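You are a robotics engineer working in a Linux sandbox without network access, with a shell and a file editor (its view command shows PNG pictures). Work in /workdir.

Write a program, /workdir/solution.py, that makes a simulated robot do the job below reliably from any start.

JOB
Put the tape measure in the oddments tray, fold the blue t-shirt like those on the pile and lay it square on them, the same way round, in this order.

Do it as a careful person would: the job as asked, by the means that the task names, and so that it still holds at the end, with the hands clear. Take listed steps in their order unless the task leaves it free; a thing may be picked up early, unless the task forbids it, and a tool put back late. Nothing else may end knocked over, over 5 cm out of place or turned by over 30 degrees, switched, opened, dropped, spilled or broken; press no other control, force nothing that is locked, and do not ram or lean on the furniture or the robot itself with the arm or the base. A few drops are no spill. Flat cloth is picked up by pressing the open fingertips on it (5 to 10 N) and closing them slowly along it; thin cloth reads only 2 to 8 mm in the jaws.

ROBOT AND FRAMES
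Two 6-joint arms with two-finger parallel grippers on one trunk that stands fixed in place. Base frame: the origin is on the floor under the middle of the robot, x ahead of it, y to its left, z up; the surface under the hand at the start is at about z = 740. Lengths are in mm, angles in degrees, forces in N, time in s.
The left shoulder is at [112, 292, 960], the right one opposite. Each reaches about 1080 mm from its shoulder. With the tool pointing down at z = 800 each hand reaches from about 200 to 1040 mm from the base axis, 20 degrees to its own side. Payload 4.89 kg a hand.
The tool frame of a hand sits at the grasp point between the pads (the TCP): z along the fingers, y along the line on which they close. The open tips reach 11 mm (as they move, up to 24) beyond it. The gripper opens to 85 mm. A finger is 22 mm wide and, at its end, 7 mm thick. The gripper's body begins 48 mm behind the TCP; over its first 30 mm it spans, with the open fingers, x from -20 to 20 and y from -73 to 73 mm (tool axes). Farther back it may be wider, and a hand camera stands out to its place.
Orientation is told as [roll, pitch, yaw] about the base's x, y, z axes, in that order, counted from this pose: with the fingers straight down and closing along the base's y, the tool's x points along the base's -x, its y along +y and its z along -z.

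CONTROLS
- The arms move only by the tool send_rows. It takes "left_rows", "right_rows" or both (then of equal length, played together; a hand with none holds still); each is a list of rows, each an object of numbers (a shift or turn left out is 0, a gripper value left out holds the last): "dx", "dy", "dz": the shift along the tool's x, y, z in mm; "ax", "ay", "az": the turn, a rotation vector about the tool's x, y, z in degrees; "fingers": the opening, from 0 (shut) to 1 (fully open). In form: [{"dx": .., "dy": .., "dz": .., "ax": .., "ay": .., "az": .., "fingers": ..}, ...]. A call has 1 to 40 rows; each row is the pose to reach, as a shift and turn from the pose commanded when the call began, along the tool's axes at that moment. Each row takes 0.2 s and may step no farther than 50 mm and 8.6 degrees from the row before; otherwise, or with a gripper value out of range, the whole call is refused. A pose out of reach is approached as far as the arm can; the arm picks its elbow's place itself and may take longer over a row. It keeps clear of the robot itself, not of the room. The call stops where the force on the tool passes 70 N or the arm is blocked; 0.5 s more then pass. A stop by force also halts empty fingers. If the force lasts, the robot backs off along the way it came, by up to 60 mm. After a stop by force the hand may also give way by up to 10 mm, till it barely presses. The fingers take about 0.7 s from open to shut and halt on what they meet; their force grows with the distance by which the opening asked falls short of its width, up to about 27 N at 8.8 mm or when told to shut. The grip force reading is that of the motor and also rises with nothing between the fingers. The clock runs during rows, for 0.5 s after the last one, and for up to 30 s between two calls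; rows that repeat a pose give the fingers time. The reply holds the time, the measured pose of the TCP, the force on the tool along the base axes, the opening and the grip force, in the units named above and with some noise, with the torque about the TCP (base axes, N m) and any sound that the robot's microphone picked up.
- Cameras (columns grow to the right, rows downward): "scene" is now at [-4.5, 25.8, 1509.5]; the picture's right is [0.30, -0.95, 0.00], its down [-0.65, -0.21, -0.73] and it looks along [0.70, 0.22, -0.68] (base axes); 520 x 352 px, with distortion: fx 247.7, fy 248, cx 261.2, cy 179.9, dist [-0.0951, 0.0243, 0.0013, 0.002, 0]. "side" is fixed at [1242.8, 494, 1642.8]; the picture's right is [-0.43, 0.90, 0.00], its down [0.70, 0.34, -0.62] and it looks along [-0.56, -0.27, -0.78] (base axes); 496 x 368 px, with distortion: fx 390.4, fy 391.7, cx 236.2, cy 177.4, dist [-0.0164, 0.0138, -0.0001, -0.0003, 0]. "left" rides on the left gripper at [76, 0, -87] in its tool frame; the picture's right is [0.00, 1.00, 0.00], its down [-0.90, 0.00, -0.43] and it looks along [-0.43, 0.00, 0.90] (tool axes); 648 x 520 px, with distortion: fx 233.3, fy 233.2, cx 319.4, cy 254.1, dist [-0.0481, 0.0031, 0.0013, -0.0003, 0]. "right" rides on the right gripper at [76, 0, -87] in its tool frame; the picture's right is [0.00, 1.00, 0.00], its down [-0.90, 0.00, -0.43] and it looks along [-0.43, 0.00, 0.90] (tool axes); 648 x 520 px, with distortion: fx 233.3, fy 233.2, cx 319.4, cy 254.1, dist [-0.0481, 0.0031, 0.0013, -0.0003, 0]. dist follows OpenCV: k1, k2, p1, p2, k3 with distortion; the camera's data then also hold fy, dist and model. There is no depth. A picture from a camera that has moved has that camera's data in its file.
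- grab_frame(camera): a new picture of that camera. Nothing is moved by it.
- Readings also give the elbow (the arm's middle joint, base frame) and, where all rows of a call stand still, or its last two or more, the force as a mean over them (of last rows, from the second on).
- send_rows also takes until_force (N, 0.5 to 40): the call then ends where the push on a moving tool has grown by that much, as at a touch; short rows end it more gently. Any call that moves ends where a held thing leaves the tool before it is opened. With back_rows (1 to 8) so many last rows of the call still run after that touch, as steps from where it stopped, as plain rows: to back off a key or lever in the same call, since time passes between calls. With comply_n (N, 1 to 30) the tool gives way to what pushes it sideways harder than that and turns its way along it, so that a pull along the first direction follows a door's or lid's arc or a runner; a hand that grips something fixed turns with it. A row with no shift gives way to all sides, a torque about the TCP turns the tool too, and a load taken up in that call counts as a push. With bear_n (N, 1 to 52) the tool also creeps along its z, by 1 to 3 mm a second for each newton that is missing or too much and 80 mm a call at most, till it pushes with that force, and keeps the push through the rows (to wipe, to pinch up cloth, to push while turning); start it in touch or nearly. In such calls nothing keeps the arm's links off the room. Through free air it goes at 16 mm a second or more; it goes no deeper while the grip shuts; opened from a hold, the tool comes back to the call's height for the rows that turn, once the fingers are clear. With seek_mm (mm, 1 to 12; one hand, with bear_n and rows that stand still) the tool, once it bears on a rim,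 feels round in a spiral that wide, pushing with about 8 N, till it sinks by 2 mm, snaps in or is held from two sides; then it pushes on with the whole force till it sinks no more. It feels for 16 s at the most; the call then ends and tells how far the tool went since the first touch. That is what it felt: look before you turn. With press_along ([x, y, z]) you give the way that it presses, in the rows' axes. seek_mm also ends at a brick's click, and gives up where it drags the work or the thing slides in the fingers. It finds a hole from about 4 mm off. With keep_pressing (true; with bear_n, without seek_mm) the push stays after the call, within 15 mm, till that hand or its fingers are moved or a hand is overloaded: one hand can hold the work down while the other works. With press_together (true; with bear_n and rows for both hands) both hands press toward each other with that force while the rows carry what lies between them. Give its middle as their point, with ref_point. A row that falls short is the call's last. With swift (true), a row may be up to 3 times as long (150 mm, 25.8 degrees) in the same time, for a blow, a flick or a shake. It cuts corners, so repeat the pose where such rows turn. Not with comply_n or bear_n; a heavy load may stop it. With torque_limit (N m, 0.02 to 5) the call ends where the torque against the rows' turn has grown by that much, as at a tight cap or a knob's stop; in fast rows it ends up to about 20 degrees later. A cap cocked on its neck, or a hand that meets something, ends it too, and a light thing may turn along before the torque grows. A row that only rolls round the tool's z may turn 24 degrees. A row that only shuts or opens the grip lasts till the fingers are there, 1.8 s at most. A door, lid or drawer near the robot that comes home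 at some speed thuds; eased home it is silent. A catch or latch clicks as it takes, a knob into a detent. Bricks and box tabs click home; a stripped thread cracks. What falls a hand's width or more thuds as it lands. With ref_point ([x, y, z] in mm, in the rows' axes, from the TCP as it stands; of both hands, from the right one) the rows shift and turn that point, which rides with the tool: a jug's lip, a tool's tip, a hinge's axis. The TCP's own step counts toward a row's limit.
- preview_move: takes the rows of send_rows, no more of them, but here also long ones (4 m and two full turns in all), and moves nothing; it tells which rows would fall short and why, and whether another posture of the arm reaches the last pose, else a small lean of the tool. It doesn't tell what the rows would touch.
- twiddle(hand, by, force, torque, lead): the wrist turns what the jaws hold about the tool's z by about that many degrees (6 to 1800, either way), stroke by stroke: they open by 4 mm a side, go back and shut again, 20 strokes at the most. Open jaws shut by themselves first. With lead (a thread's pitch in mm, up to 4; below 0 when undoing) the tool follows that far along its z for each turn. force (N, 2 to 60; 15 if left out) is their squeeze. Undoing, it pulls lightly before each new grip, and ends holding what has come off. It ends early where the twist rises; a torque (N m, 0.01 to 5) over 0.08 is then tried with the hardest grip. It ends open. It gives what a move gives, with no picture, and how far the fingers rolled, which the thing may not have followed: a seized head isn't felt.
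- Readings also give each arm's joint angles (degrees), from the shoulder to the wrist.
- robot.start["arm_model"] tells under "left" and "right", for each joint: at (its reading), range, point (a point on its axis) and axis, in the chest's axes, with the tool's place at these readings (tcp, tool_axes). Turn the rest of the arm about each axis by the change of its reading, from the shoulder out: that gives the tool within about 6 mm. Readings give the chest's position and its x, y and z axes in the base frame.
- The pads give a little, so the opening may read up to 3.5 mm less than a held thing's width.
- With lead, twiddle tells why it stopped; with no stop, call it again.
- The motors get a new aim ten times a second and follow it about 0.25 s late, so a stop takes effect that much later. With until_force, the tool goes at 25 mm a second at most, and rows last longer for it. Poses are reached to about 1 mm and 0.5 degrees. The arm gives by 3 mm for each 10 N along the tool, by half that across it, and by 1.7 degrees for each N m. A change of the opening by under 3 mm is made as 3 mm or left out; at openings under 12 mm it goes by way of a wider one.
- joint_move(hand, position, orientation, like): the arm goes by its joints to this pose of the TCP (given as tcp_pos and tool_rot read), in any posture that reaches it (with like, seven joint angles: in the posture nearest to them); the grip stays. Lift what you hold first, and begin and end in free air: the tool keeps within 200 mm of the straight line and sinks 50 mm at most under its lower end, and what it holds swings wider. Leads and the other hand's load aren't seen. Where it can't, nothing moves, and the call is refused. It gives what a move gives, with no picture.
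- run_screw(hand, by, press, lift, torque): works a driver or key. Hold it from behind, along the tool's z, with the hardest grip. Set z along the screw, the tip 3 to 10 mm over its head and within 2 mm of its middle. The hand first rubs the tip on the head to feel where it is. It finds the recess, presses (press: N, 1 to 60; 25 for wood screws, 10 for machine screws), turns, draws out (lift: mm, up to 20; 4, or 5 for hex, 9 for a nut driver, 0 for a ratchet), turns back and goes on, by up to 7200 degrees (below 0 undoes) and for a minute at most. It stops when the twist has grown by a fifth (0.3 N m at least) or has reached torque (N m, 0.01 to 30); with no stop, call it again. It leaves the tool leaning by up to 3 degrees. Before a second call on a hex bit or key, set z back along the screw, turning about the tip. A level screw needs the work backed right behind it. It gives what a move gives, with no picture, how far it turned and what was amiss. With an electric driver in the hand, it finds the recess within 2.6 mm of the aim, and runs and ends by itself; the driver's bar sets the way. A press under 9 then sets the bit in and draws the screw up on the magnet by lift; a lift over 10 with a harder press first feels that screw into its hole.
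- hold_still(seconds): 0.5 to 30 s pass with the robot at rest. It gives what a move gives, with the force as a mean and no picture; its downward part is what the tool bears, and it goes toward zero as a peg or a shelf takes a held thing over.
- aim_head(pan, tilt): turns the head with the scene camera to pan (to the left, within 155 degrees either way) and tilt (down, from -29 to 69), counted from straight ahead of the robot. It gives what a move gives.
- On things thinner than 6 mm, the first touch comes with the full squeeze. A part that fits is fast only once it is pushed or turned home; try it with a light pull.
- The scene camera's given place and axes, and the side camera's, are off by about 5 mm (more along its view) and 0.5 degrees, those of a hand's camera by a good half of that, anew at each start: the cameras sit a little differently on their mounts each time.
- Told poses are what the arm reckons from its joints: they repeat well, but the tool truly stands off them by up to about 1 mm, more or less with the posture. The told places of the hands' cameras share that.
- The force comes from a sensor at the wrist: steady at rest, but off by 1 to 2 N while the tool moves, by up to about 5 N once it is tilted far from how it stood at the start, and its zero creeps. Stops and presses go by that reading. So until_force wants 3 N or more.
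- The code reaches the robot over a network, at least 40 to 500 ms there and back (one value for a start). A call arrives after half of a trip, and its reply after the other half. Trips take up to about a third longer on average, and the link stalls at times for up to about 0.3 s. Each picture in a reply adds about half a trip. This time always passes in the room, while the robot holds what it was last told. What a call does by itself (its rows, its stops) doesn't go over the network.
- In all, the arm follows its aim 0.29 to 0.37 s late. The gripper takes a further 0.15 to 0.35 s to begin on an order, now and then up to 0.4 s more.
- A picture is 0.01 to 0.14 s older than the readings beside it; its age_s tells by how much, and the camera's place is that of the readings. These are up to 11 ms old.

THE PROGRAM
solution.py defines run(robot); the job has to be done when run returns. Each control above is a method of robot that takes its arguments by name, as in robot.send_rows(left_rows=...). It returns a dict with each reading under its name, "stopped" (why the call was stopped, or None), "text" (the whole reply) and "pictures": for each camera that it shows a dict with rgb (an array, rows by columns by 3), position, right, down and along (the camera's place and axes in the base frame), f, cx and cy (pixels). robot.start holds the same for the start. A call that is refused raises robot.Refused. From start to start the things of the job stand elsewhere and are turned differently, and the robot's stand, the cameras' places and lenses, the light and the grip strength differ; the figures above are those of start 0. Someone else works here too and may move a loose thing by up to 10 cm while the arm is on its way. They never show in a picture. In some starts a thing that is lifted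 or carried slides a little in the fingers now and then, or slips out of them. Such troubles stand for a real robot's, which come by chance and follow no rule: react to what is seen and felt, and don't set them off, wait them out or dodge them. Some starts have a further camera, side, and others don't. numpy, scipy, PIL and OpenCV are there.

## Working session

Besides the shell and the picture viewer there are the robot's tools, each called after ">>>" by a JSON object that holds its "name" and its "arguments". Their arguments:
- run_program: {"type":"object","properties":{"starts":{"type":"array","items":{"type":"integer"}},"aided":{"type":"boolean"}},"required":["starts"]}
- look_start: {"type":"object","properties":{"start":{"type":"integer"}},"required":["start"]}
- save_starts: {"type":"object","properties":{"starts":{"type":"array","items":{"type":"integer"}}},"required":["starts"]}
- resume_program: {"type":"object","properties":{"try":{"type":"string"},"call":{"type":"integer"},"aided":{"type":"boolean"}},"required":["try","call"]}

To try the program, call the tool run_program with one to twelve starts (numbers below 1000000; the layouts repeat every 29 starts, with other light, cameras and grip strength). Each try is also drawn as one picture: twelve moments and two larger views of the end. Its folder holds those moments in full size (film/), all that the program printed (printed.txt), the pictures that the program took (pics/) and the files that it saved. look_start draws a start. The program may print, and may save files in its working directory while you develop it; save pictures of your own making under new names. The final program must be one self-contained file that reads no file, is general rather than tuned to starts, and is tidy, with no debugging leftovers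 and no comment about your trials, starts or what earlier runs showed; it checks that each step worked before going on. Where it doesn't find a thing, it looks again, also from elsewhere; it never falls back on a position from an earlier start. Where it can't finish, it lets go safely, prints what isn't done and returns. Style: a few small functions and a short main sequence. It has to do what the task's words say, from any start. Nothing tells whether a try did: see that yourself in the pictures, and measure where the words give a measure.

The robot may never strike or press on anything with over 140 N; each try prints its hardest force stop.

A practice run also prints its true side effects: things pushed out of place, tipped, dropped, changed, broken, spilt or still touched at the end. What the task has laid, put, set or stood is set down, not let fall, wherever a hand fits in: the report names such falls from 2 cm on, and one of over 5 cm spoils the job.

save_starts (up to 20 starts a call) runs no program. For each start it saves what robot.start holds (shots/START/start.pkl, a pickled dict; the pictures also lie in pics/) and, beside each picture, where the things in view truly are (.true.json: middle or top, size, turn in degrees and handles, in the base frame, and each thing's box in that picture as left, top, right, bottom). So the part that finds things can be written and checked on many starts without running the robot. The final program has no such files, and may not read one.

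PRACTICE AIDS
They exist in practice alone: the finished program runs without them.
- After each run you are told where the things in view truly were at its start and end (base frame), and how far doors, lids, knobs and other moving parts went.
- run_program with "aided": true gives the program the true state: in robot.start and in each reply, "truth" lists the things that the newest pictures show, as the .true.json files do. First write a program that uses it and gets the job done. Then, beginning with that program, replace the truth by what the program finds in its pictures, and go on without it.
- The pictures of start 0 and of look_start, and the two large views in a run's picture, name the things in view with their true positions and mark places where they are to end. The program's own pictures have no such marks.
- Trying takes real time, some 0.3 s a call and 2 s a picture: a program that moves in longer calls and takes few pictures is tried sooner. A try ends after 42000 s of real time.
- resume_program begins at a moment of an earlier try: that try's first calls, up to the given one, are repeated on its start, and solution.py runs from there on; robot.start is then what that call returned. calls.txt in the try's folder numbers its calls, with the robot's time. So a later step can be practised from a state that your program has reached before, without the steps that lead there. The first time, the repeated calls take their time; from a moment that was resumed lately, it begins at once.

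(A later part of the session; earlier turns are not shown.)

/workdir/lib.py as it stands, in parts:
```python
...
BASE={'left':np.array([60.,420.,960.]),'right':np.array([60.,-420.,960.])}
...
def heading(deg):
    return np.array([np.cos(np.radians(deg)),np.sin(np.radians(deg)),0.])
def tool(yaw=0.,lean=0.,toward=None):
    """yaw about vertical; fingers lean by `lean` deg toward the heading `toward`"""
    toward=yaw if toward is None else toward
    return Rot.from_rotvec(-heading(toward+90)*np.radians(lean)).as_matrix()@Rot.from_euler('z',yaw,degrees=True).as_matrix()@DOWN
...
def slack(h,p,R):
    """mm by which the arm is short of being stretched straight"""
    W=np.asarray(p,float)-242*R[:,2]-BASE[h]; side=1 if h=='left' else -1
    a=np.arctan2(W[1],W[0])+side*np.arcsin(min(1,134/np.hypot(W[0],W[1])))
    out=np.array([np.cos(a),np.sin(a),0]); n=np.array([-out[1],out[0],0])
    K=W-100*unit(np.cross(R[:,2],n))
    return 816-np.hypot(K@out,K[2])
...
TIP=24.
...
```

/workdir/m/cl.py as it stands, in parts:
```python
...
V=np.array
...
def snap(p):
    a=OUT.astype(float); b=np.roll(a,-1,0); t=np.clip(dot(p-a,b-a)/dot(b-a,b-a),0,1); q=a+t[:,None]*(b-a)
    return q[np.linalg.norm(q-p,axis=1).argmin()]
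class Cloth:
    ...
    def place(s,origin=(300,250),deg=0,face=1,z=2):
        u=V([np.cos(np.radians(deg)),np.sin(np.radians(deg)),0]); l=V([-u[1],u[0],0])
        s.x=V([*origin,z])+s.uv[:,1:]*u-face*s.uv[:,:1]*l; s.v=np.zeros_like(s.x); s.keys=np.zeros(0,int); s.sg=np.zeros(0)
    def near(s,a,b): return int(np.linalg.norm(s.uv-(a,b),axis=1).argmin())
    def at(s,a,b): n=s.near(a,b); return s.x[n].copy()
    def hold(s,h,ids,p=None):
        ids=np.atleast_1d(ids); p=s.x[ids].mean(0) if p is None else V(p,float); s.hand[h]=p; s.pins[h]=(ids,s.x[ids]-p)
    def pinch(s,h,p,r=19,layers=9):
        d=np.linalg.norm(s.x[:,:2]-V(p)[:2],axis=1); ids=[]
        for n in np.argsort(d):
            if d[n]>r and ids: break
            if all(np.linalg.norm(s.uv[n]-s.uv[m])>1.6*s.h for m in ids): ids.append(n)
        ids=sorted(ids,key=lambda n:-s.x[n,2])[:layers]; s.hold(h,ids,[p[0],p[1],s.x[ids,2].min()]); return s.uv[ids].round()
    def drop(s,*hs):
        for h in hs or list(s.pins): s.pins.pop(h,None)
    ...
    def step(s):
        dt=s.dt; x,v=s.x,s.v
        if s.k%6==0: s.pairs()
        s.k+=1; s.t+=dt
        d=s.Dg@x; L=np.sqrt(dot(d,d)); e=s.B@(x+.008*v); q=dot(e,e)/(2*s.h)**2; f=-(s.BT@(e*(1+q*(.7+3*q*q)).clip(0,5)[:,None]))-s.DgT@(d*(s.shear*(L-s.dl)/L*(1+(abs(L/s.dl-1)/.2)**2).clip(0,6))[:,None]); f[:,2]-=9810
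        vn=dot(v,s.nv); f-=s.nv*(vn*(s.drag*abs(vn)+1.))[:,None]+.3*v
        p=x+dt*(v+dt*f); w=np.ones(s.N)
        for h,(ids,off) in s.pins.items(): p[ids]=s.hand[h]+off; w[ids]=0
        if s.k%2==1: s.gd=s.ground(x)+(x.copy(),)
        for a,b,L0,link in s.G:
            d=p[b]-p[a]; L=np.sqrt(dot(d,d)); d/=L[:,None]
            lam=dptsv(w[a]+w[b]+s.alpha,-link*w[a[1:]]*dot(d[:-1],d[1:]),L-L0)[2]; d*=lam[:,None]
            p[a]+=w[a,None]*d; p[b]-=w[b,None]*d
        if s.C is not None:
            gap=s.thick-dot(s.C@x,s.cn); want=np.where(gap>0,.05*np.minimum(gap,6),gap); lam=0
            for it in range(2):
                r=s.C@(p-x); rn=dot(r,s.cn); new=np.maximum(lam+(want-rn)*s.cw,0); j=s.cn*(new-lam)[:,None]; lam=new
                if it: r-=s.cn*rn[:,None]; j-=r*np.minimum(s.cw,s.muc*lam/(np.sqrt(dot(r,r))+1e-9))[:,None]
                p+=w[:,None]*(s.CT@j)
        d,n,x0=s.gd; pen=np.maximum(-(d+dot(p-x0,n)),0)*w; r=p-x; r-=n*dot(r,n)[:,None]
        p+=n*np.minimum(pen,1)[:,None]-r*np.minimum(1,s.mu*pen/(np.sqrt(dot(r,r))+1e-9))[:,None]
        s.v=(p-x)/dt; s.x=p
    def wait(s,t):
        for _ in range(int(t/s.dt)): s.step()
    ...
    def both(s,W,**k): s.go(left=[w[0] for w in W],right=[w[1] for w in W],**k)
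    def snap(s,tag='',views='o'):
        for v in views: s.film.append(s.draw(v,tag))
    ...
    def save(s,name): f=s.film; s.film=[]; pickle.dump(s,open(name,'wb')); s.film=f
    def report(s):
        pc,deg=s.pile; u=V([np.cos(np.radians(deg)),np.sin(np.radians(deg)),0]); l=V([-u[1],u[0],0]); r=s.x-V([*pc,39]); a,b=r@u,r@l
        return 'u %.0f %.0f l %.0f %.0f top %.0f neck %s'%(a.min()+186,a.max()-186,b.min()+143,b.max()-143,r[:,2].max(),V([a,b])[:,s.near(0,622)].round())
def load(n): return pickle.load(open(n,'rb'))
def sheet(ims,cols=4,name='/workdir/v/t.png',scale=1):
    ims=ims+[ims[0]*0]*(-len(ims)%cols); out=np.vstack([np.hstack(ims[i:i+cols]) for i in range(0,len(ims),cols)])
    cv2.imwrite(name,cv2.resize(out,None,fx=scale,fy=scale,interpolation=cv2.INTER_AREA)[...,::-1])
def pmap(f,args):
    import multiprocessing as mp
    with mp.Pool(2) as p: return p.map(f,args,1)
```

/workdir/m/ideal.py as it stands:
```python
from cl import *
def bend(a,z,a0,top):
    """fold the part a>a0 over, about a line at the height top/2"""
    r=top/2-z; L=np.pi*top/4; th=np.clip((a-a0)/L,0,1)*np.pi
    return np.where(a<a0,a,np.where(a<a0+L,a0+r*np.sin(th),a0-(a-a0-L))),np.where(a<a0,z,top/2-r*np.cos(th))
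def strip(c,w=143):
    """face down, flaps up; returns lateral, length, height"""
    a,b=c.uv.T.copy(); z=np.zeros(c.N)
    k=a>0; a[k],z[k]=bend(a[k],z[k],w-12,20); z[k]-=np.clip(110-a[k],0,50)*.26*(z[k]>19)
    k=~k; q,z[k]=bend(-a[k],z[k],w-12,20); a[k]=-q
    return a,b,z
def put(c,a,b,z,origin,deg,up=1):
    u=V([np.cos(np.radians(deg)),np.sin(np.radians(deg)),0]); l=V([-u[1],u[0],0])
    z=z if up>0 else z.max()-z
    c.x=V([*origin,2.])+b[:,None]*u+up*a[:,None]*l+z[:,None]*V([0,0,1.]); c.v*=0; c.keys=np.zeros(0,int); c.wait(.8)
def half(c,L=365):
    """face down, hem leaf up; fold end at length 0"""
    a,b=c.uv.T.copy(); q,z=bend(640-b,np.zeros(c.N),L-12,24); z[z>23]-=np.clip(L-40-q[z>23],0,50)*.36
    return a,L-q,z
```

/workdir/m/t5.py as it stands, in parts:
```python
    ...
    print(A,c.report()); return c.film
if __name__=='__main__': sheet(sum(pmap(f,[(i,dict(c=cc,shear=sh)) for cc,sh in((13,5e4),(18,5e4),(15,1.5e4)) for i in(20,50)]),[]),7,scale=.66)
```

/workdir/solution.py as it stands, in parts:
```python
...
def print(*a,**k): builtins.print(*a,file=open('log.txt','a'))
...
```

View /workdir/v/t.png

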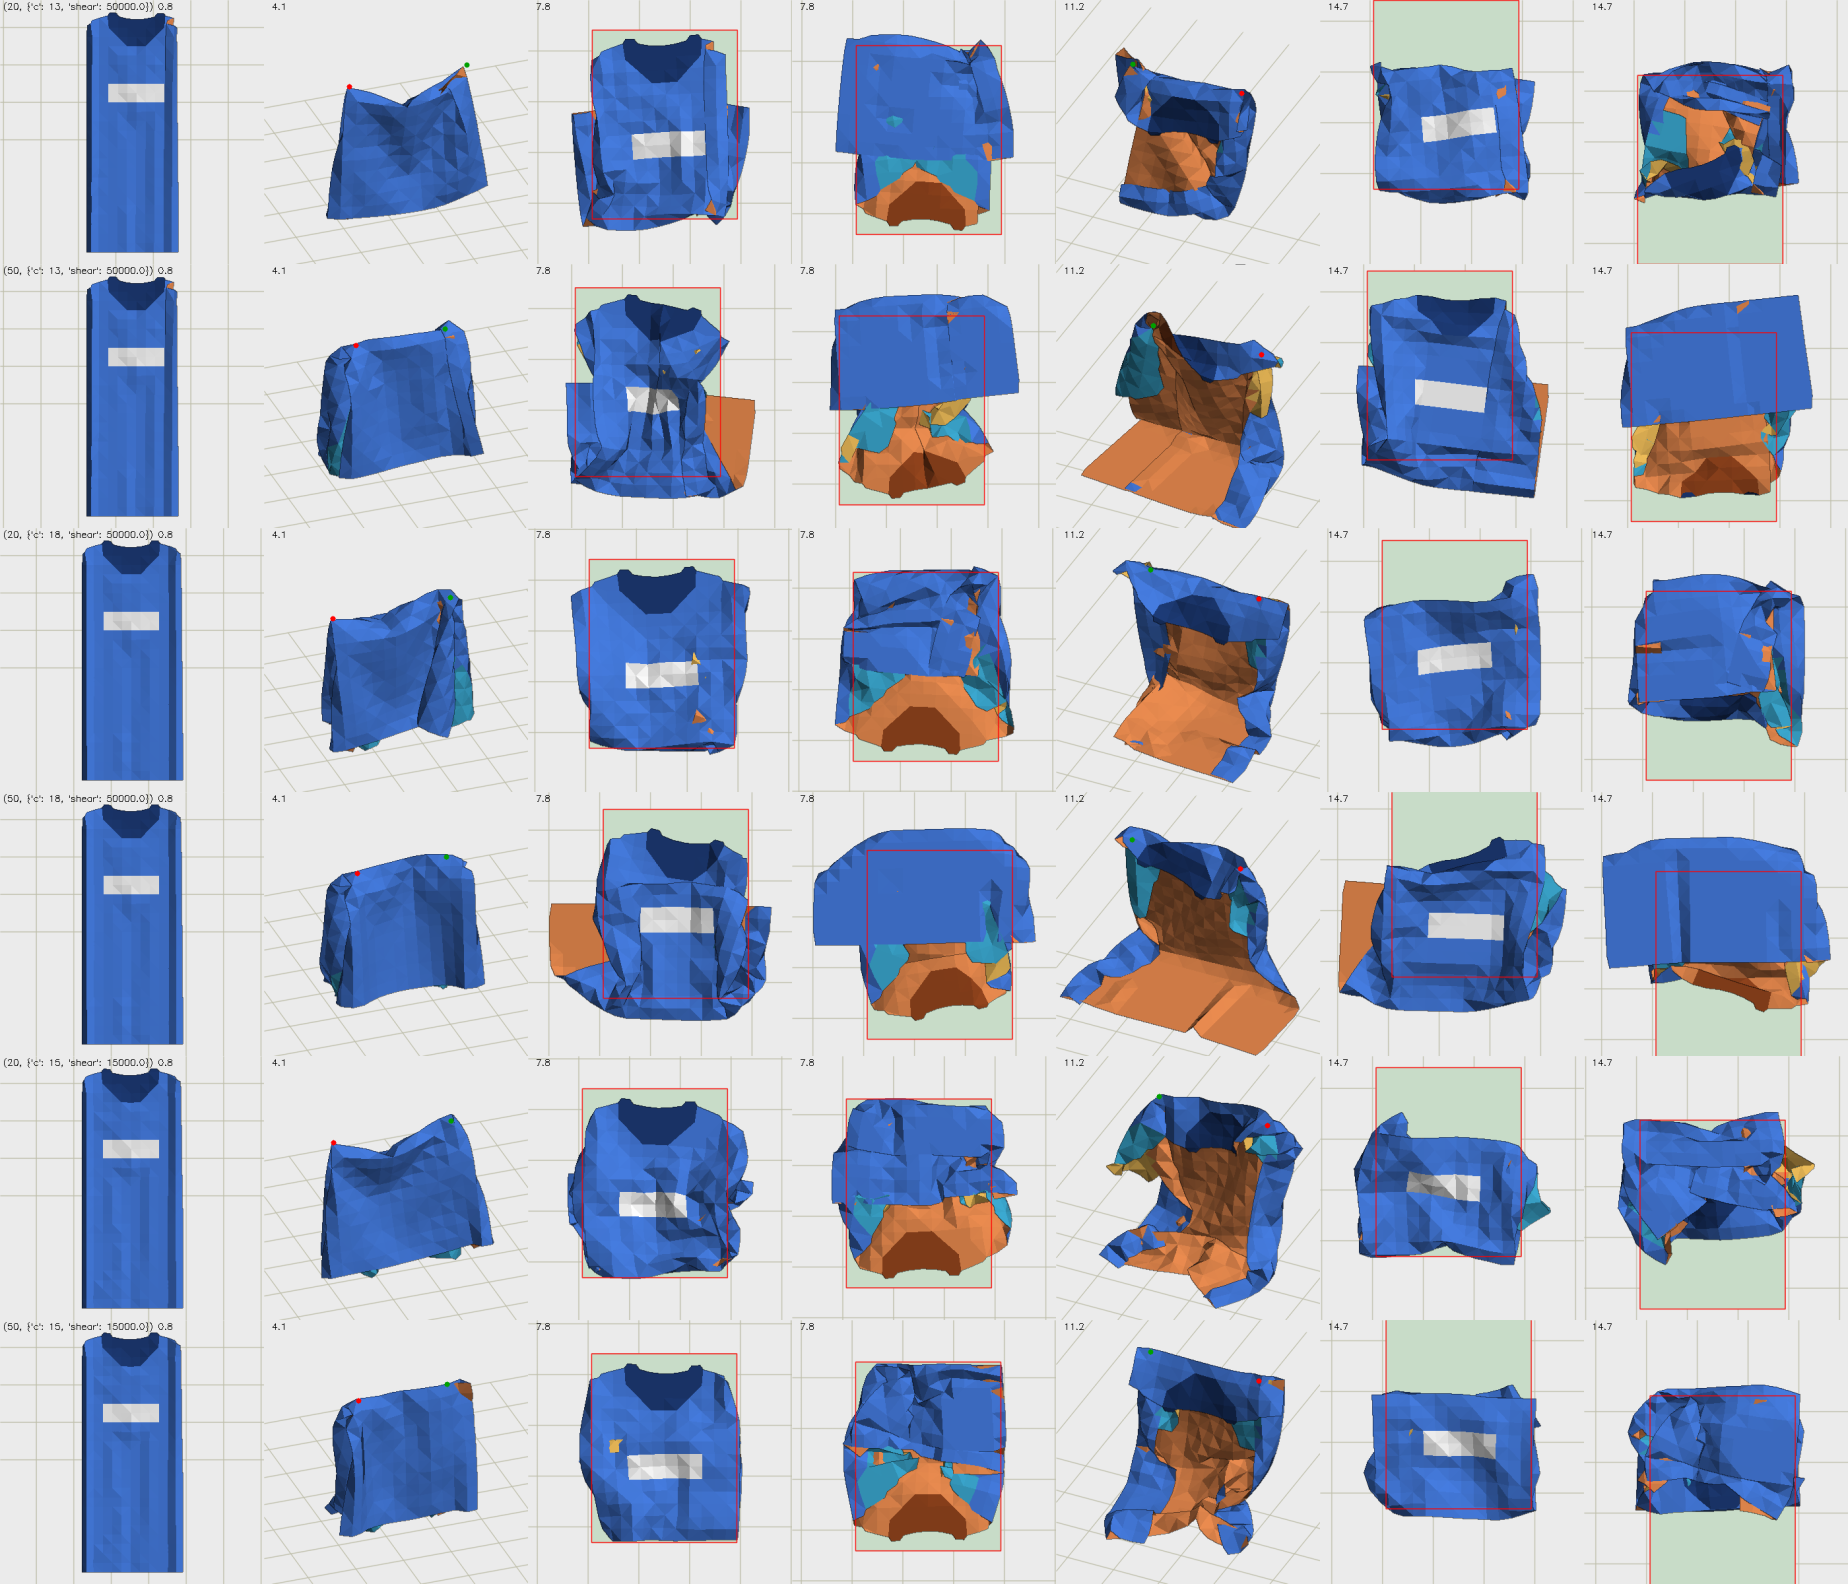

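```bash
cd /workdir; cat > lay.py <<'E'
import json,glob,numpy as np
def layouts():
    out={}
    for s in range(29):
        T=[t for f in glob.glob(f'/workdir/shots/{s}/pics/*.true.json') for t in json.load(open(f))['things']]
        p=max((t for t in T if t['name'].startswith('folded')),key=lambda t:t['centre'][2]); tr=[t for t in T if t['name']=='oddments tray' and 'centre' in t]
        out[s]=dict(pc=np.array(p['centre'][:2]+[779.]),py=p['yaw']+90,tray=tr[0]['centre'][:2] if tr else None,edge=650 if s in(9,10,16,20,27) else 600,shirt=next(t for t in T if t['name'].startswith('blue')))
    return out
E
cat > tmp1.py <<'E'
from lib import *; from lay import layouts
def need(h,p):
    b=np.degrees(np.arctan2(*(p-BASE[h])[1::-1]))
    for l in range(0,86,2):
        R=tool(b,l)
        if slack(h,p-TIP*R[:,2],R)>=6: return '%3d'%l
    return '-%d'%(6-slack(h,p-TIP*R[:,2],R))
for s,L in layouts().items():
    U,W=heading(L['py']),heading(L['py']+90); at=lambda u,l,h: L['pc']+(u-186)*U+l*W+[0,0,h]
    print('%2d'%s,L['pc'][:2],'%3d'%L['py'],'| right line: left F end',need('left',at(20,-135,15)),'left land',need('left',at(20,-49,470)),'right G end',need('right',at(265,-135,15)),'right land',need('right',at(265,-49,470)),'right turn',need('right',at(265,120,290)),
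      '| S right',need('right',at(330,-135,15)),'S left by L/R',need('left',at(330,130,10)),need('right',at(330,130,10)),'G left',need('left',at(265,130,10)),L['shirt']['own_corners'][:2])
E
python3 tmp1.py
```

```text
Traceback (most recent call last):
  File "/workdir/tmp1.py", line 8, in <module>
    for s,L in layouts().items():
               ~~~~~~~^^
  File "/workdir/lay.py", line 6, in layouts
    p=max((t for t in T if t['name'].startswith('folded')),key=lambda t:t['centre'][2]); tr=[t for t in T if t['name']=='oddments tray' and 'centre' in t]
ValueError: max() iterable argument is empty
```

```bash
cd /workdir; sed -i "s/^        p=max((t for t in T if t\['name'\].startswith('folded')),/        if not any(t['name'].startswith('folded') for t in T) or not any(t['name'].startswith('blue') for t in T): print('no truth',s); continue\n        p=max((t for t in T if t['name'].startswith('folded')),/" lay.py; python3 tmp1.py
```

```text
no truth 1
no truth 4
no truth 6
no truth 8
no truth 9
no truth 10
no truth 11
no truth 14
no truth 16
no truth 18
no truth 20
no truth 21
no truth 24
no truth 27
no truth 28
 0 [ 907. -162.]  18 | right line: left F end  36 left land  48 right G end  14 right land  44 right turn  28 | S right  32 S left by L/R  28  30 G left  16 [[830.0, 503.0, 742.0], [837.0, 32.0, 742.0]]
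 2 [874. -82.]   4 | right line: left F end   4 left land  26 right G end   4 right land  40 right turn  34 | S right  18 S left by L/R  24  38 G left  10 [[796.0, 645.0, 742.0], [841.0, 176.0, 742.0]]
 3 [ 829. -115.]  -1 | right line: left F end   0 left land  22 right G end   0 right land  30 right turn  24 | S right   4 S left by L/R  20  24 G left   6 [[768.0, 554.0, 742.0], [870.0, 94.0, 742.0]]
 5 [ 818. -153.]   0 | right line: left F end   2 left land  26 right G end   0 right land  26 right turn  18 | S right   0 S left by L/R  22  16 G left   8 [[744.0, 579.0, 742.0], [761.0, 108.0, 742.0]]
 7 [ 847. -194.]   2 | right line: left F end  16 left land  34 right G end   0 right land  30 right turn  20 | S right   6 S left by L/R  32  18 G left  16 [[854.0, 547.0, 742.0], [738.0, 91.0, 742.0]]
12 [ 837. -115.]   2 | right line: left F end   2 left land  24 right G end   0 right land  32 right turn  24 | S right   6 S left by L/R  20  24 G left   6 [[815.0, 664.0, 742.0], [766.0, 196.0, 742.0]]
13 [ 858. -152.]  -2 | right line: left F end   6 left land  30 right G end   0 right land  32 right turn  26 | S right   8 S left by L/R  34  26 G left  18 [[827.0, 610.0, 742.0], [787.0, 141.0, 742.0]]
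15 [ 846. -106.]   0 | right line: left F end   0 left land  24 right G end   0 right land  34 right turn  26 | S right   8 S left by L/R  22  28 G left   8 [[825.0, 611.0, 742.0], [792.0, 141.0, 742.0]]
17 [ 897. -142.]   4 | right line: left F end  16 left land  36 right G end   6 right land  42 right turn  32 | S right  20 S left by L/R  38  38 G left  20 [[854.0, 562.0, 742.0], [864.0, 91.0, 742.0]]
19 [830. -63.]  -3 | right line: left F end   0 left land  16 right G end   0 right land  32 right turn  28 | S right   4 S left by L/R  18  30 G left   4 [[814.0, 601.0, 742.0], [880.0, 134.0, 742.0]]
22 [ 902. -177.]  12 | right line: left F end  32 left land  46 right G end  10 right land  42 right turn  28 | S right  26 S left by L/R  36  30 G left  20 [[836.0, 555.0, 742.0], [851.0, 84.0, 742.0]]
23 [ 801. -105.]   0 | right line: left F end   0 left land  18 right G end   0 right land  26 right turn  20 | S right   0 S left by L/R  12  18 G left   0 [[852.0, 574.0, 742.0], [801.0, 106.0, 742.0]]
25 [815. -95.]   1 | right line: left F end   0 left land  20 right G end   0 right land  28 right turn  22 | S right   2 S left by L/R  14  22 G left   2 [[767.0, 611.0, 742.0], [796.0, 140.0, 742.0]]
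26 [ 826. -123.]  -7 | right line: left F end   0 left land  20 right G end   0 right land  28 right turn  24 | S right   0 S left by L/R  26  22 G left  10 [[834.0, 563.0, 742.0], [806.0, 92.0, 742.0]]
```

```bash
cd /workdir; for s in 1 9 10 16; do ls shots/$s/pics | tr '\n' ' '; cat shots/$s/pics/*.true.json | cut -c1-500; echo; done; ls runs/006_start9/; python3 - <<'E'
import pickle
for s in (1,9,18): print([ (t['name'],t.get('centre'),t.get('yaw')) for t in pickle.load(open(f'runs/006_start{s}/s_right.pkl','rb'))['truth']])
E
```

```text
000_left.json 000_left.png 000_left.true.json 000_right.json 000_right.png 000_right.true.json 000_scene.json 000_scene.png 000_scene.true.json 000_side.json 000_side.png 000_side.true.json {"time_s": 0.0, "things": [{"name": "tape measure", "centre": [812.0, -167.0, 790.0], "size": [54.0, 54.0, 22.0], "yaw": -136.0, "tilt": 0, "foot_top_z": [779.0, 801.0], "box": [17, 319, 55, 348]}, {"name": "oddments tray", "top": [700.0, 640.0, 744.0], "size": [88.0, 88.0], "yaw": -90.0}, {"name": "blue works t-shirt", "centre": [902.0, 288.0, 759.0], "corners": [[1037.0, 452.0, 744.0], [778.0, 552.0, 742.0], [680.0, 194.0, 762.0], [921.0, 137.0, 741.0]], "top_z": 804.0, "own_corners": [[778.0,

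000_left.json 000_left.png 000_left.true.json 000_right.json 000_right.png 000_right.true.json 000_scene.json 000_scene.png 000_scene.true.json 000_side.json 000_side.png 000_side.true.json {"time_s": 0.0, "things": [{"name": "tape measure", "centre": [898.0, -166.0, 790.0], "size": [54.0, 54.0, 22.0], "yaw": -147.0, "tilt": 0, "foot_top_z": [779.0, 801.0], "box": [42, 351, 73, 373]}, {"name": "oddments tray", "top": [750.0, 640.0, 744.0], "size": [88.0, 88.0], "yaw": -90.0}, {"name": "blue works t-shirt", "centre": [946.0, 218.0, 759.0], "corners": [[1096.0, 368.0, 744.0], [847.0, 492.0, 742.0], [716.0, 144.0, 762.0], [926.0, 54.0, 741.0]], "top_z": 804.0, "own_corners": [[847.0, 

000_left.json 000_left.png 000_left.true.json 000_right.json 000_right.png 000_right.true.json 000_scene.json 000_scene.png 000_scene.true.json 000_side.json 000_side.png 000_side.true.json {"time_s": 0.0, "things": [{"name": "tape measure", "centre": [875.0, -163.0, 790.0], "size": [54.0, 54.0, 22.0], "yaw": -144.0, "tilt": 0, "foot_top_z": [779.0, 801.0], "box": [40, 358, 71, 382]}, {"name": "oddments tray", "top": [750.0, 640.0, 744.0], "size": [88.0, 88.0], "yaw": -90.0}, {"name": "blue works t-shirt", "centre": [946.0, 286.0, 759.0], "corners": [[1080.0, 450.0, 744.0], [821.0, 550.0, 742.0], [724.0, 192.0, 762.0], [953.0, 128.0, 741.0]], "top_z": 804.0, "own_corners": [[821.0,

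000_left.json 000_left.png 000_left.true.json 000_right.json 000_right.png 000_right.true.json 000_scene.json 000_scene.png 000_scene.true.json 000_side.json 000_side.png 000_side.true.json {"time_s": 0.0, "things": [{"name": "tape measure", "centre": [850.0, -192.0, 790.0], "size": [54.0, 54.0, 22.0], "yaw": -135.0, "tilt": 0, "foot_top_z": [779.0, 801.0], "box": [-15, 304, 17, 327]}, {"name": "oddments tray", "top": [750.0, 640.0, 744.0], "size": [88.0, 88.0], "yaw": -90.0}, {"name": "blue works t-shirt", "centre": [912.0, 243.0, 759.0], "corners": [[1066.0, 389.0, 744.0], [821.0, 519.0, 742.0], [680.0, 176.0, 762.0], [1065.0, 147.0, 756.0]], "top_z": 804.0, "own_corners": [[821.

b.pkl
c.pkl
c_left.pkl
c_right.pkl
calls.txt
e_right.pkl
f.pkl
f_scene.pkl
film
film.png
g.pkl
i.pkl
i_left.pkl
i_right.pkl
j_scene.pkl
k.pkl
k_scene.pkl
l.pkl
log.txt
m.pkl
m_left.pkl
m_right.pkl
pics
printed.txt
s_left.pkl
s_right.pkl
solution.py
t_left.pkl
t_right.pkl
tape_left.pkl
tape_right.pkl
[('tape measure', [812.0, -167.0, 790.0], -136.0), ('oddments tray', None, -90.0), ('blue works t-shirt', [902.0, 288.0, 759.0], None), ('folded works t-shirt', [852.0, -169.0, 769.0], -85.0), ('folded works t-shirt', [857.0, -172.0, 749.0], -88.0)]
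[('tape measure', [898.0, -166.0, 790.0], -147.0), ('oddments tray', None, -90.0), ('blue works t-shirt', [946.0, 218.0, 759.0], None)]
[('tape measure', [792.0, -153.0, 790.0], -150.0), ('oddments tray', None, -90.0), ('blue works t-shirt', [857.0, 220.0, 759.0], None), ('folded works t-shirt', [830.0, -165.0, 769.0], -99.0), ('folded works t-shirt', [833.0, -175.0, 749.0], -101.0)]
```

```bash
cd /workdir/m && python3 - <<'E'
s=open('cl.py').read()
s=s.replace("s.pins[h]=(ids,s.x[ids]-p)","s.pins[h]=(ids,s.x[ids]-p); s.a0=s.angle()")
s=s.replace("    def drop(s,*hs):","    def angle(s): return np.arctan2(*(s.hand['left']-s.hand['right'])[1::-1]) if len(s.hand)>1 else 0\n    def drop(s,*hs):")
s=s.replace("for h,(ids,off) in s.pins.items(): p[ids]=s.hand[h]+off; w[ids]=0",
"""if s.pins: a=s.angle()-s.a0; R=V([[np.cos(a),np.sin(a),0],[-np.sin(a),np.cos(a),0],[0,0,1]])
        for h,(ids,off) in s.pins.items(): p[ids]=s.hand[h]+off@R; w[ids]=0""")
s=s.replace("ids=sorted(ids,key=lambda n:-s.x[n,2])[:layers]; s.hold(h,ids,[p[0],p[1],s.x[ids,2].min()])","ids=sorted(ids,key=lambda n:-s.x[n,2])[:layers]; s.hold(h,ids,[p[0],p[1],s.x[ids,2].min()])")
s=s.replace("return s.uv[ids].round()","return s.uv[ids].round().astype(int).tolist()")
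open('cl.py','w').write(s)
E
cat > t6.py <<'E'
from ideal import *
def stage12(kw):
    c=Cloth(**kw); c.edge=0; cy=270; c.place((620,cy),0,1)
    c.hold('left',c.near(-228,15)); c.hold('right',c.near(228,15)); w=c.hand['left'][1]-cy+2; t0=c.uv[c.pins['left'][0][0],1]
    P=lambda x,h:(V([x,cy+w,h]),V([x,cy-w,h]))
    c.both([P(800,350),P(800,670)],speed=60); c.edge=600
    c.both([P(580,670)],after=1.2); c.both([P(580,575),P(600,560),P(895,275-t0),P(615+t0,12)],speed=42); c.drop(); c.wait(.5); c.snap(str(kw),'t')
    F=c.x[abs(c.x[:,1]-cy+180)<40,0].max(); print(kw,'F',F.round(),'hem',c.at(143,0).round())
    print(c.pinch('left',(F-15,cy-228)),c.pinch('right',(630,cy-236)))
    a,b=c.hand['left'],c.hand['right']
    c.both([(a+[0,30,60],b+[0,35,70]),(a+[0,85,85],b+[0,93,93]),(a+[0,140,60],b+[0,150,65]),(a+[0,170,20],b+[0,186,20])],speed=35); c.drop(); c.wait(.5); c.snap('','t')
    return c
def stage3(c,g=632,tilt=0):
    cy=270; F=c.x[abs(c.x[:,1]-cy+110)<30,0].max(); e=lambda x: c.x[abs(c.x[:,0]-x)<20,1].min()
    print(c.pinch('left',(F-20,e(F-30)+12)),c.pinch('right',(g,e(g)+12)))
    a,b=c.hand['left'].copy(),c.hand['right'].copy(); d=np.linalg.norm(a-b)+4
    def P(x,y,h,th,tilt=0): u=V([np.cos(np.radians(th)),np.sin(np.radians(th)),np.tan(np.radians(tilt))]); u*=d/2/np.linalg.norm(u); return V([x,y,h])+u,V([x,y,h])-u
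    m=(a+b)/2; pc=V([860,-130]); xm=pc[0]-186+22+d/2
    c.both([P(m[0],m[1]+30,200,0),P(m[0],m[1]+60,520,20)]+[P(m[0]+(xm-m[0])*f,m[1]+60+(pc[1]-49-m[1]-60)*f,560,20+160*f,tilt*f) for f in np.linspace(.1,1,10)],speed=30,after=1.2); c.pile=(pc,0); c.snap('','sf')
    c.both([P(xm,pc[1]-49,39+468,180,tilt),P(xm,pc[1]+140,39+280,180,tilt/3),P(xm,pc[1]-130,39+20,180)],speed=35); c.drop(); c.wait(.6); c.snap('','tu'); print(c.report())
def f(kw):
    c=stage12(kw); c.save('s2_%(c)d_%(shear)d.pkl'%kw); stage3(c); return c.film
KW=[dict(c=cc,shear=sh,h=21.3) for cc,sh in((13,5e4),(18,5e4),(15,1.5e4),(22,8e4))]
if __name__=='__main__': sheet(sum(pmap(f,KW),[]),6,scale=.8)
E
time python3 t6.py
```

```text
{'c': 13, 'shear': 50000.0, 'h': 21.3} F 851.0 hem [659. 124.  12.]
[[234, 213], [234, 256]] [[234, 21], [256, 469]]
[[149, 213], [170, 256], [128, 256]] [[192, 469], [319, 469], [149, 21], [170, 511], [149, 469]]
u -13 -64 l -43 -13 top 61 neck [26. 28.]
{'c': 22, 'shear': 80000.0, 'h': 21.3} F 849.0 hem [616. 122.   6.]
[[234, 213], [234, 256]] [[234, 21], [277, 447], [234, 447]]
[[170, 256], [149, 213], [128, 256]] [[256, 532]]
u -148 -86 l -22 -41 top 75 neck [67. 80.]
real	2m21.091s
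user	4m23.934s
sys	0m0.827s
```

View /workdir/v/t.png

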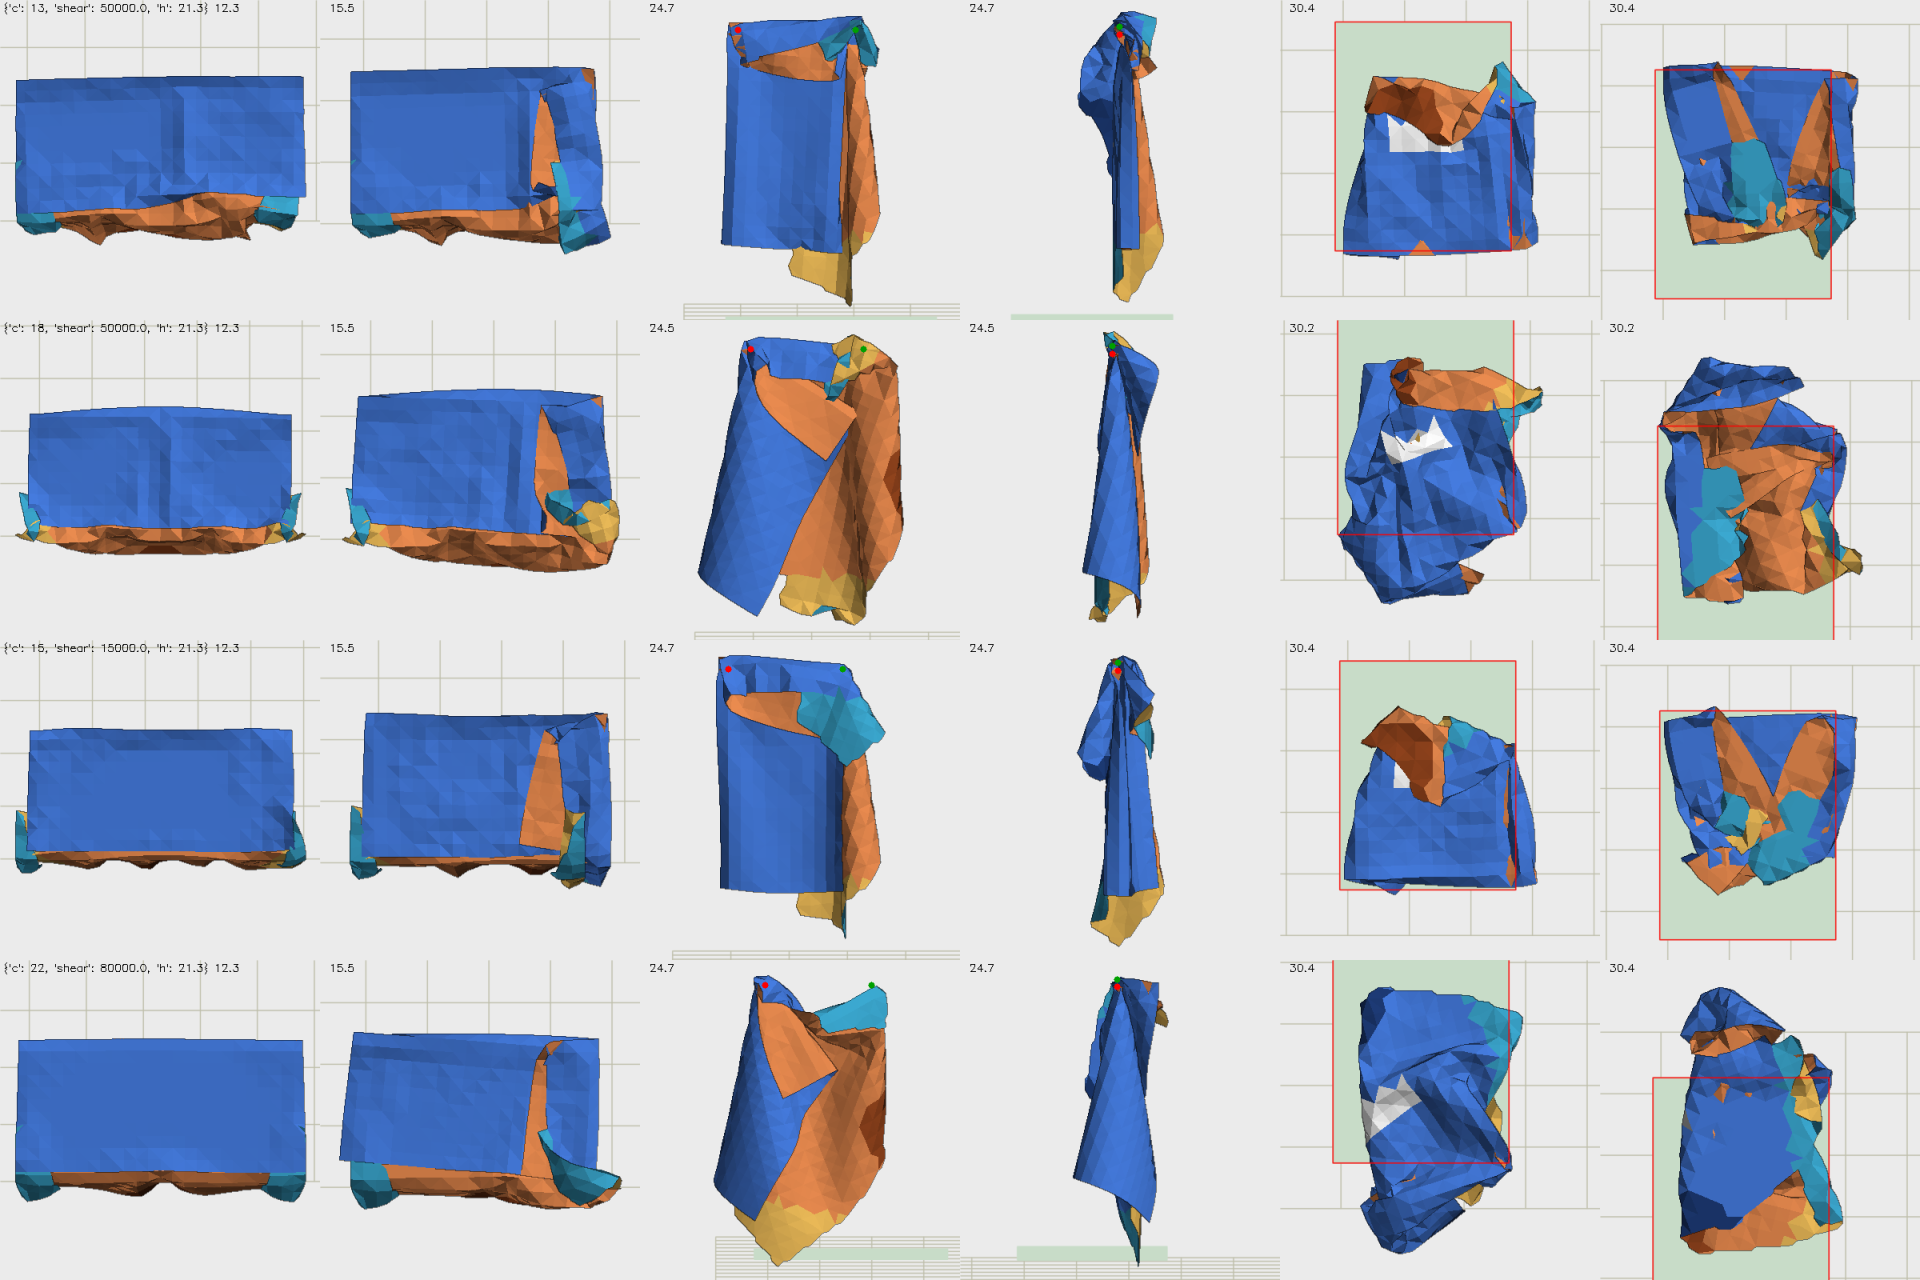

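```bash
cd /workdir; python3 - <<'E'
import pickle,glob
for f in sorted(glob.glob('runs/003_start0/*.pkl')+glob.glob('runs/004_*/[abc].pkl')+glob.glob('runs/005_start[057]/[bc].pkl')+glob.glob('runs/005_start18/[bc].pkl')):
    p=pickle.load(open(f,'rb'))
    if not isinstance(p,dict): continue
    for t in p.get('truth') or []:
        if t['name'].startswith('blue') and t['top_z']>806: print(f[5:],t['own_corners'],t['neck'],t['top_z'],t['centre'])
E
cut -c1-250 runs/003_start0/printed.txt | head -30; grep -h -E "^(hang|laid)" runs/005_start{0,5,18}/log.txt | cut -c1-220
```

```text
003_start0/d_scene.pkl [[771.0, 462.0, 1327.0], [759.0, -30.0, 1324.0], [775.0, -21.0, 785.0], [801.0, 500.0, 859.0]] [839.0, 247.0, 742.0] 1362.0 [788.0, 240.0, 1016.0]
003_start0/d_side.pkl [[772.0, 462.0, 1327.0], [759.0, -30.0, 1324.0], [771.0, 10.0, 784.0], [764.0, 496.0, 860.0]] [839.0, 246.0, 742.0] 1362.0 [784.0, 241.0, 1016.0]
003_start0/e_scene.pkl [[682.0, 360.0, 1551.0], [671.0, -130.0, 1539.0], [676.0, -111.0, 1006.0], [685.0, 398.0, 1085.0]] [681.0, 168.0, 928.0] 1585.0 [686.0, 145.0, 1238.0]
003_start0/e_side.pkl [[682.0, 360.0, 1551.0], [671.0, -130.0, 1539.0], [671.0, -109.0, 1006.0], [684.0, 404.0, 1084.0]] [673.0, 167.0, 927.0] 1585.0 [683.0, 144.0, 1238.0]
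004_start1/a.pkl [[887.0, 202.0, 1339.0], [905.0, -156.0, 1398.0], [963.0, -129.0, 882.0], [1002.0, 159.0, 893.0]] [906.0, 87.0, 791.0] 1441.0 [927.0, 55.0, 1099.0]
004_start1/b.pkl [[472.0, 163.0, 928.0], [475.0, -155.0, 994.0], [913.0, -143.0, 797.0], [846.0, 248.0, 741.0]] [917.0, 82.0, 742.0] 1032.0 [684.0, 61.0, 817.0]
004_start1/c.pkl [[476.0, 166.0, 926.0], [566.0, -5.0, 730.0], [893.0, -134.0, 804.0], [846.0, 248.0, 741.0]] [917.0, 82.0, 742.0] 1032.0 [690.0, 85.0, 795.0]
004_start5/a.pkl [[926.0, 146.0, 1340.0], [902.0, -155.0, 1402.0], [992.0, -150.0, 887.0], [938.0, 214.0, 864.0]] [916.0, -4.0, 770.0] 1437.0 [922.0, 19.0, 1072.0]
004_start5/b.pkl [[477.0, 146.0, 930.0], [475.0, -159.0, 996.0], [920.0, -134.0, 810.0], [812.0, 214.0, 741.0]] [937.0, -9.0, 772.0] 1028.0 [704.0, 13.0, 809.0]
004_start5/c.pkl [[484.0, 170.0, 919.0], [510.0, 82.0, 653.0], [903.0, -140.0, 807.0], [813.0, 214.0, 741.0]] [937.0, -9.0, 772.0] 1023.0 [705.0, 39.0, 777.0]
005_start0/b.pkl [[670.0, 489.0, 1122.0], [671.0, 27.0, 1124.0], [815.0, 35.0, 741.0], [825.0, 487.0, 741.0]] [906.0, 242.0, 742.0] 1160.0 [756.0, 258.0, 861.0]
005_start18/b.pkl [[670.0, 488.0, 1096.0], [671.0, 28.0, 1095.0], [794.0, 5.0, 741.0], [780.0, 506.0, 741.0]] [917.0, 267.0, 748.0] 1135.0 [726.0, 264.0, 847.0]
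005_start5/b.pkl [[675.0, 484.0, 1122.0], [671.0, 23.0, 1122.0], [826.0, 16.0, 741.0], [812.0, 486.0, 741.0]] [900.0, 246.0, 742.0] 1159.0 [753.0, 257.0, 862.0]
005_start7/b.pkl [[672.0, 486.0, 1119.0], [671.0, 29.0, 1122.0], [856.0, 8.0, 741.0], [843.0, 496.0, 741.0]] [966.0, 257.0, 743.0] 1159.0 [762.0, 256.0, 858.0]
{'name': 'blue works t-shirt', 'centre': [940.0, 234.0, 759.0], 'corners': [[1083.0, 390.0, 744.0], [830.0, 503.0, 742.0], [713.0, 151.0, 762.0], [952.0, 81.0, 741.0]], 'top_z': 804.0, 'own_corners': [[830.0, 503.0, 742.0], [837.0, 32.0, 742.0], [105
view t=2.9 None l [800.4, 329.9, 1250.2] [0.2, -44.9, 0.0] F[-0.6, -0.4, 1.5] gap 85.3 g0.0 | r [820.0, -170.3, 1250.0] [0.1, -44.7, 0.1] F[-1.0, 1.1, -1.7] gap 85.3 g0.2
t: 2.9
left_tcp_pos: [800.4, 329.9, 1250.2]
left_tool_rot: [0.2, -44.9, 0.0]
left_force: [-0.6, -0.4, 1.5]
left_ft_torque: [0.1, 0.07, -0.01]
left_finger_gap: 85.3
left_grasp_force: 0.0
left_joint angles: [-4.4, 13.4, 0.0, 79.9, 138.2, 87.1, -3.1]
left_elbow: [159.1, 420.1, 1373.1]
right_tcp_pos: [820.0, -170.3, 1250.0]
right_tool_rot: [0.1, -44.7, 0.1]
right_force: [-1.0, 1.1, -1.7]
right_ft_torque: [-0.06, -0.31, -0.09]
right_finger_gap: 85.3
right_grasp_force: 0.2
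right_joint angles: [10.8, 22.5, 0.0, 67.6, 134.2, 97.4, 7.6]
right_elbow: [218.1, -383.0, 1353.1]
left joints allow a turn about the tool's z of: [170.0, -170.0]
right joints allow a turn about the tool's z of: [160.0, -180.0]
chest position: [0.0, -0.1, 960.1]
chest axes: [[1.0, -0.0001, -0.0001], [0.0001, 1.0, 0.0], [0.0001, 0.0, 1.0]]
head pan, tilt: [17.6, 43.0]
dict_keys(['stopped', 'text', 't', 'left_tcp_pos', 'left_tool_rot', 'left_force', 'left_ft_torque', 'left_finger_gap', 'left_grasp_force', 'left_joint angles', 'left_elbow', 'right_tcp_pos', 'right_tool_rot', 'right_force', 'right_ft_torque', 'right_
view t=5.7 None l [800.0, 249.5, 999.8] [-0.4, -40.2, 0.4] F[0.0, -0.5, 2.3] gap 85.3 g0.1 | r [820.8, -169.9, 1000.3] [0.0, -40.6, -0.1] F[-0.4, 1.6, -1.3] gap 85.3 g0.0
above t=9.0 None l [835.1, 468.8, 792.3] [0.2, 0.0, -0.3] F[0.3, -1.0, 0.0] gap 42.8 g0.0 | r [861.8, 47.7, 799.4] [0.0, -1.5, -0.1] F[0.1, 0.2, -0.6] gap 43.3 g0.0
touch t=11.4 stopped in row 9 (left hand): the force on the tool changed by as much as was asked; the commanded pose now lies on the row's line, as far along as the tool got l [836.0, 467.9, 765.0] [0.2, 0.0, -0.3] F[0.3, -0.7, 2.2] gap 43.3 g0.1 | r
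t: 11.4
left_tcp_pos: [836.0, 467.9, 765.0]
hang t=19.9 None l [891.8, 477.3, 1439.2] [-0.2, -59.9, 0.2] F[-0.5, -2.5, 2.3] gap 4.4 g5.5 | r [890.9, 34.4, 1424.8] [-173.0, -87.1, 173.2] F[-1.3, 4.2, -4.0] gap 2.3 g27.0
laid t=23.8 None l [651.0, 478.6, 1154.0] [-0.1, -60.4, 0.0] F[-0.5, -3.0, 2.8] gap 4.4 g4.9 | r [650.3, 34.0, 1154.9] [0.4, -60.1, -0.3] F[-0.7, 3.0, -2.5] gap 2.3 g26.6
hang t=28.0 None l [895.6, 475.3, 1438.4] [0.0, -59.5, -0.2] F[-1.0, -2.1, -0.9] gap 4.4 g5.7 | r [889.4, 35.0, 1426.1] [-171.2, -87.2, 171.3] F[3.1, 1.0, -1.6] gap 4.0 g11.3
laid t=32.1 None l [650.8, 477.3, 1152.0] [0.5, -60.3, -0.4] F[-1.2, -2.3, -0.4] gap 4.4 g6.2 | r [651.1, 34.1, 1153.6] [0.2, -60.1, -0.4] F[1.8, 1.8, -0.5] gap 4.0 g11.0
hang t=23.4 None l [893.3, 474.5, 1439.2] [0.3, -59.6, -0.6] F[-1.2, 0.9, -1.6] gap 4.0 g11.5 | r [892.3, 34.2, 1423.4] [-174.5, -87.5, 174.8] F[-2.0, 4.4, -1.7] gap 2.0 g43.7
laid t=29.4 None l [650.5, 476.9, 1126.4] [-0.1, -60.1, 0.2] F[-1.6, 0.8, -1.3] gap 4.0 g11.2 | r [650.6, 34.6, 1126.6] [0.2, -60.3, -0.3] F[-1.4, 3.3, -1.4] gap 2.0 g44.1
```

```bash
cd /workdir/m && cat > t7.py <<'E'
from ideal import *
def f(A):
    L,tilt,kw=A; c=Cloth(h=21.3,**kw); c.edge=0
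    put(c,*half(c,L),(620,250),0,-1); g=640-L-14
    c.pinch('left',(620+18,101)); print(c.pinch('right',(620+g,101),r=15))
    d=g-18+4; pc=V([860,250]); xm=pc[0]-186+22+d/2
    def P(x,y,h,tilt=0): u=V([-np.cos(np.radians(tilt)),0,np.sin(np.radians(tilt))])*d/2; return V([x,y,h])+u,V([x,y,h])-u
    c.both([P(620+18+d/2,130,200,tilt/2),P(xm,201,570,tilt)],after=1.5); c.pile=(pc,0); c.snap(str((L,tilt,*kw.values())),'s')
    s=np.sin(np.radians(tilt))
    c.both([P(xm-400*s,pc[1]-49,39+468+60*s,tilt),P(xm-120*s,pc[1]+140,39+280,tilt/2),P(xm,pc[1]-130,39+20)],speed=35); c.drop(); c.wait(.6); c.snap('','t'); print(A,c.report())
    return c.film
KW=[dict(c=cc,shear=sh) for cc,sh in((13,5e4),(18,5e4),(15,1.5e4),(20,1e5))]
if __name__=='__main__': sheet(sum(pmap(f,[(L,t,kw) for L,t in((352,0),(362,0),(362,15)) for kw in KW]),[]),8,scale=.6)
E
time python3 t7.py
```

```text
[[149, 554], [149, 21]]
(352, 0, {'c': 18, 'shear': 50000.0}) u -24 -24 l -29 -14 top 60 neck [139.  23.]
[[149, 554], [149, 21]]
(352, 0, {'c': 20, 'shear': 100000.0}) u -28 -18 l -63 -11 top 46 neck [144.  -1.]
[[149, 554], [149, 21]]
(362, 0, {'c': 13, 'shear': 50000.0}) u 10 -13 l 6 -6 top 83 neck [154.  16.]
[[149, 532], [149, 21]]
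(362, 0, {'c': 20, 'shear': 100000.0}) u -1 -9 l -38 19 top 66 neck [161.  21.]
[[149, 532], [149, 21]]
(362, 15, {'c': 18, 'shear': 50000.0}) u -69 -37 l -45 37 top 59 neck [117.  61.]
[[149, 532], [149, 21]]
(362, 15, {'c': 15, 'shear': 15000.0}) u -108 -48 l -54 -2 top 38 neck [95. 55.]
[[149, 554], [149, 21]]
(352, 0, {'c': 13, 'shear': 50000.0}) u 10 -22 l -12 -19 top 53 neck [143.  13.]
[[149, 554], [149, 21]]
(352, 0, {'c': 15, 'shear': 15000.0}) u 5 -26 l -7 -9 top 35 neck [138.  24.]
[[149, 532], [149, 21]]
(362, 0, {'c': 18, 'shear': 50000.0}) u -3 -9 l -30 3 top 48 neck [163.  16.]
[[149, 532], [149, 21]]
(362, 0, {'c': 15, 'shear': 15000.0}) u 4 -12 l 2 -7 top 64 neck [160.  17.]
[[149, 554], [149, 21]]
(362, 15, {'c': 13, 'shear': 50000.0}) u -82 -44 l -22 1 top 90 neck [101.  49.]
[[149, 532], [149, 21]]
(362, 15, {'c': 20, 'shear': 100000.0}) u -76 -46 l -50 39 top 47 neck [98. 65.]
real	3m8.311s
user	6m0.586s
sys	0m1.680s
```

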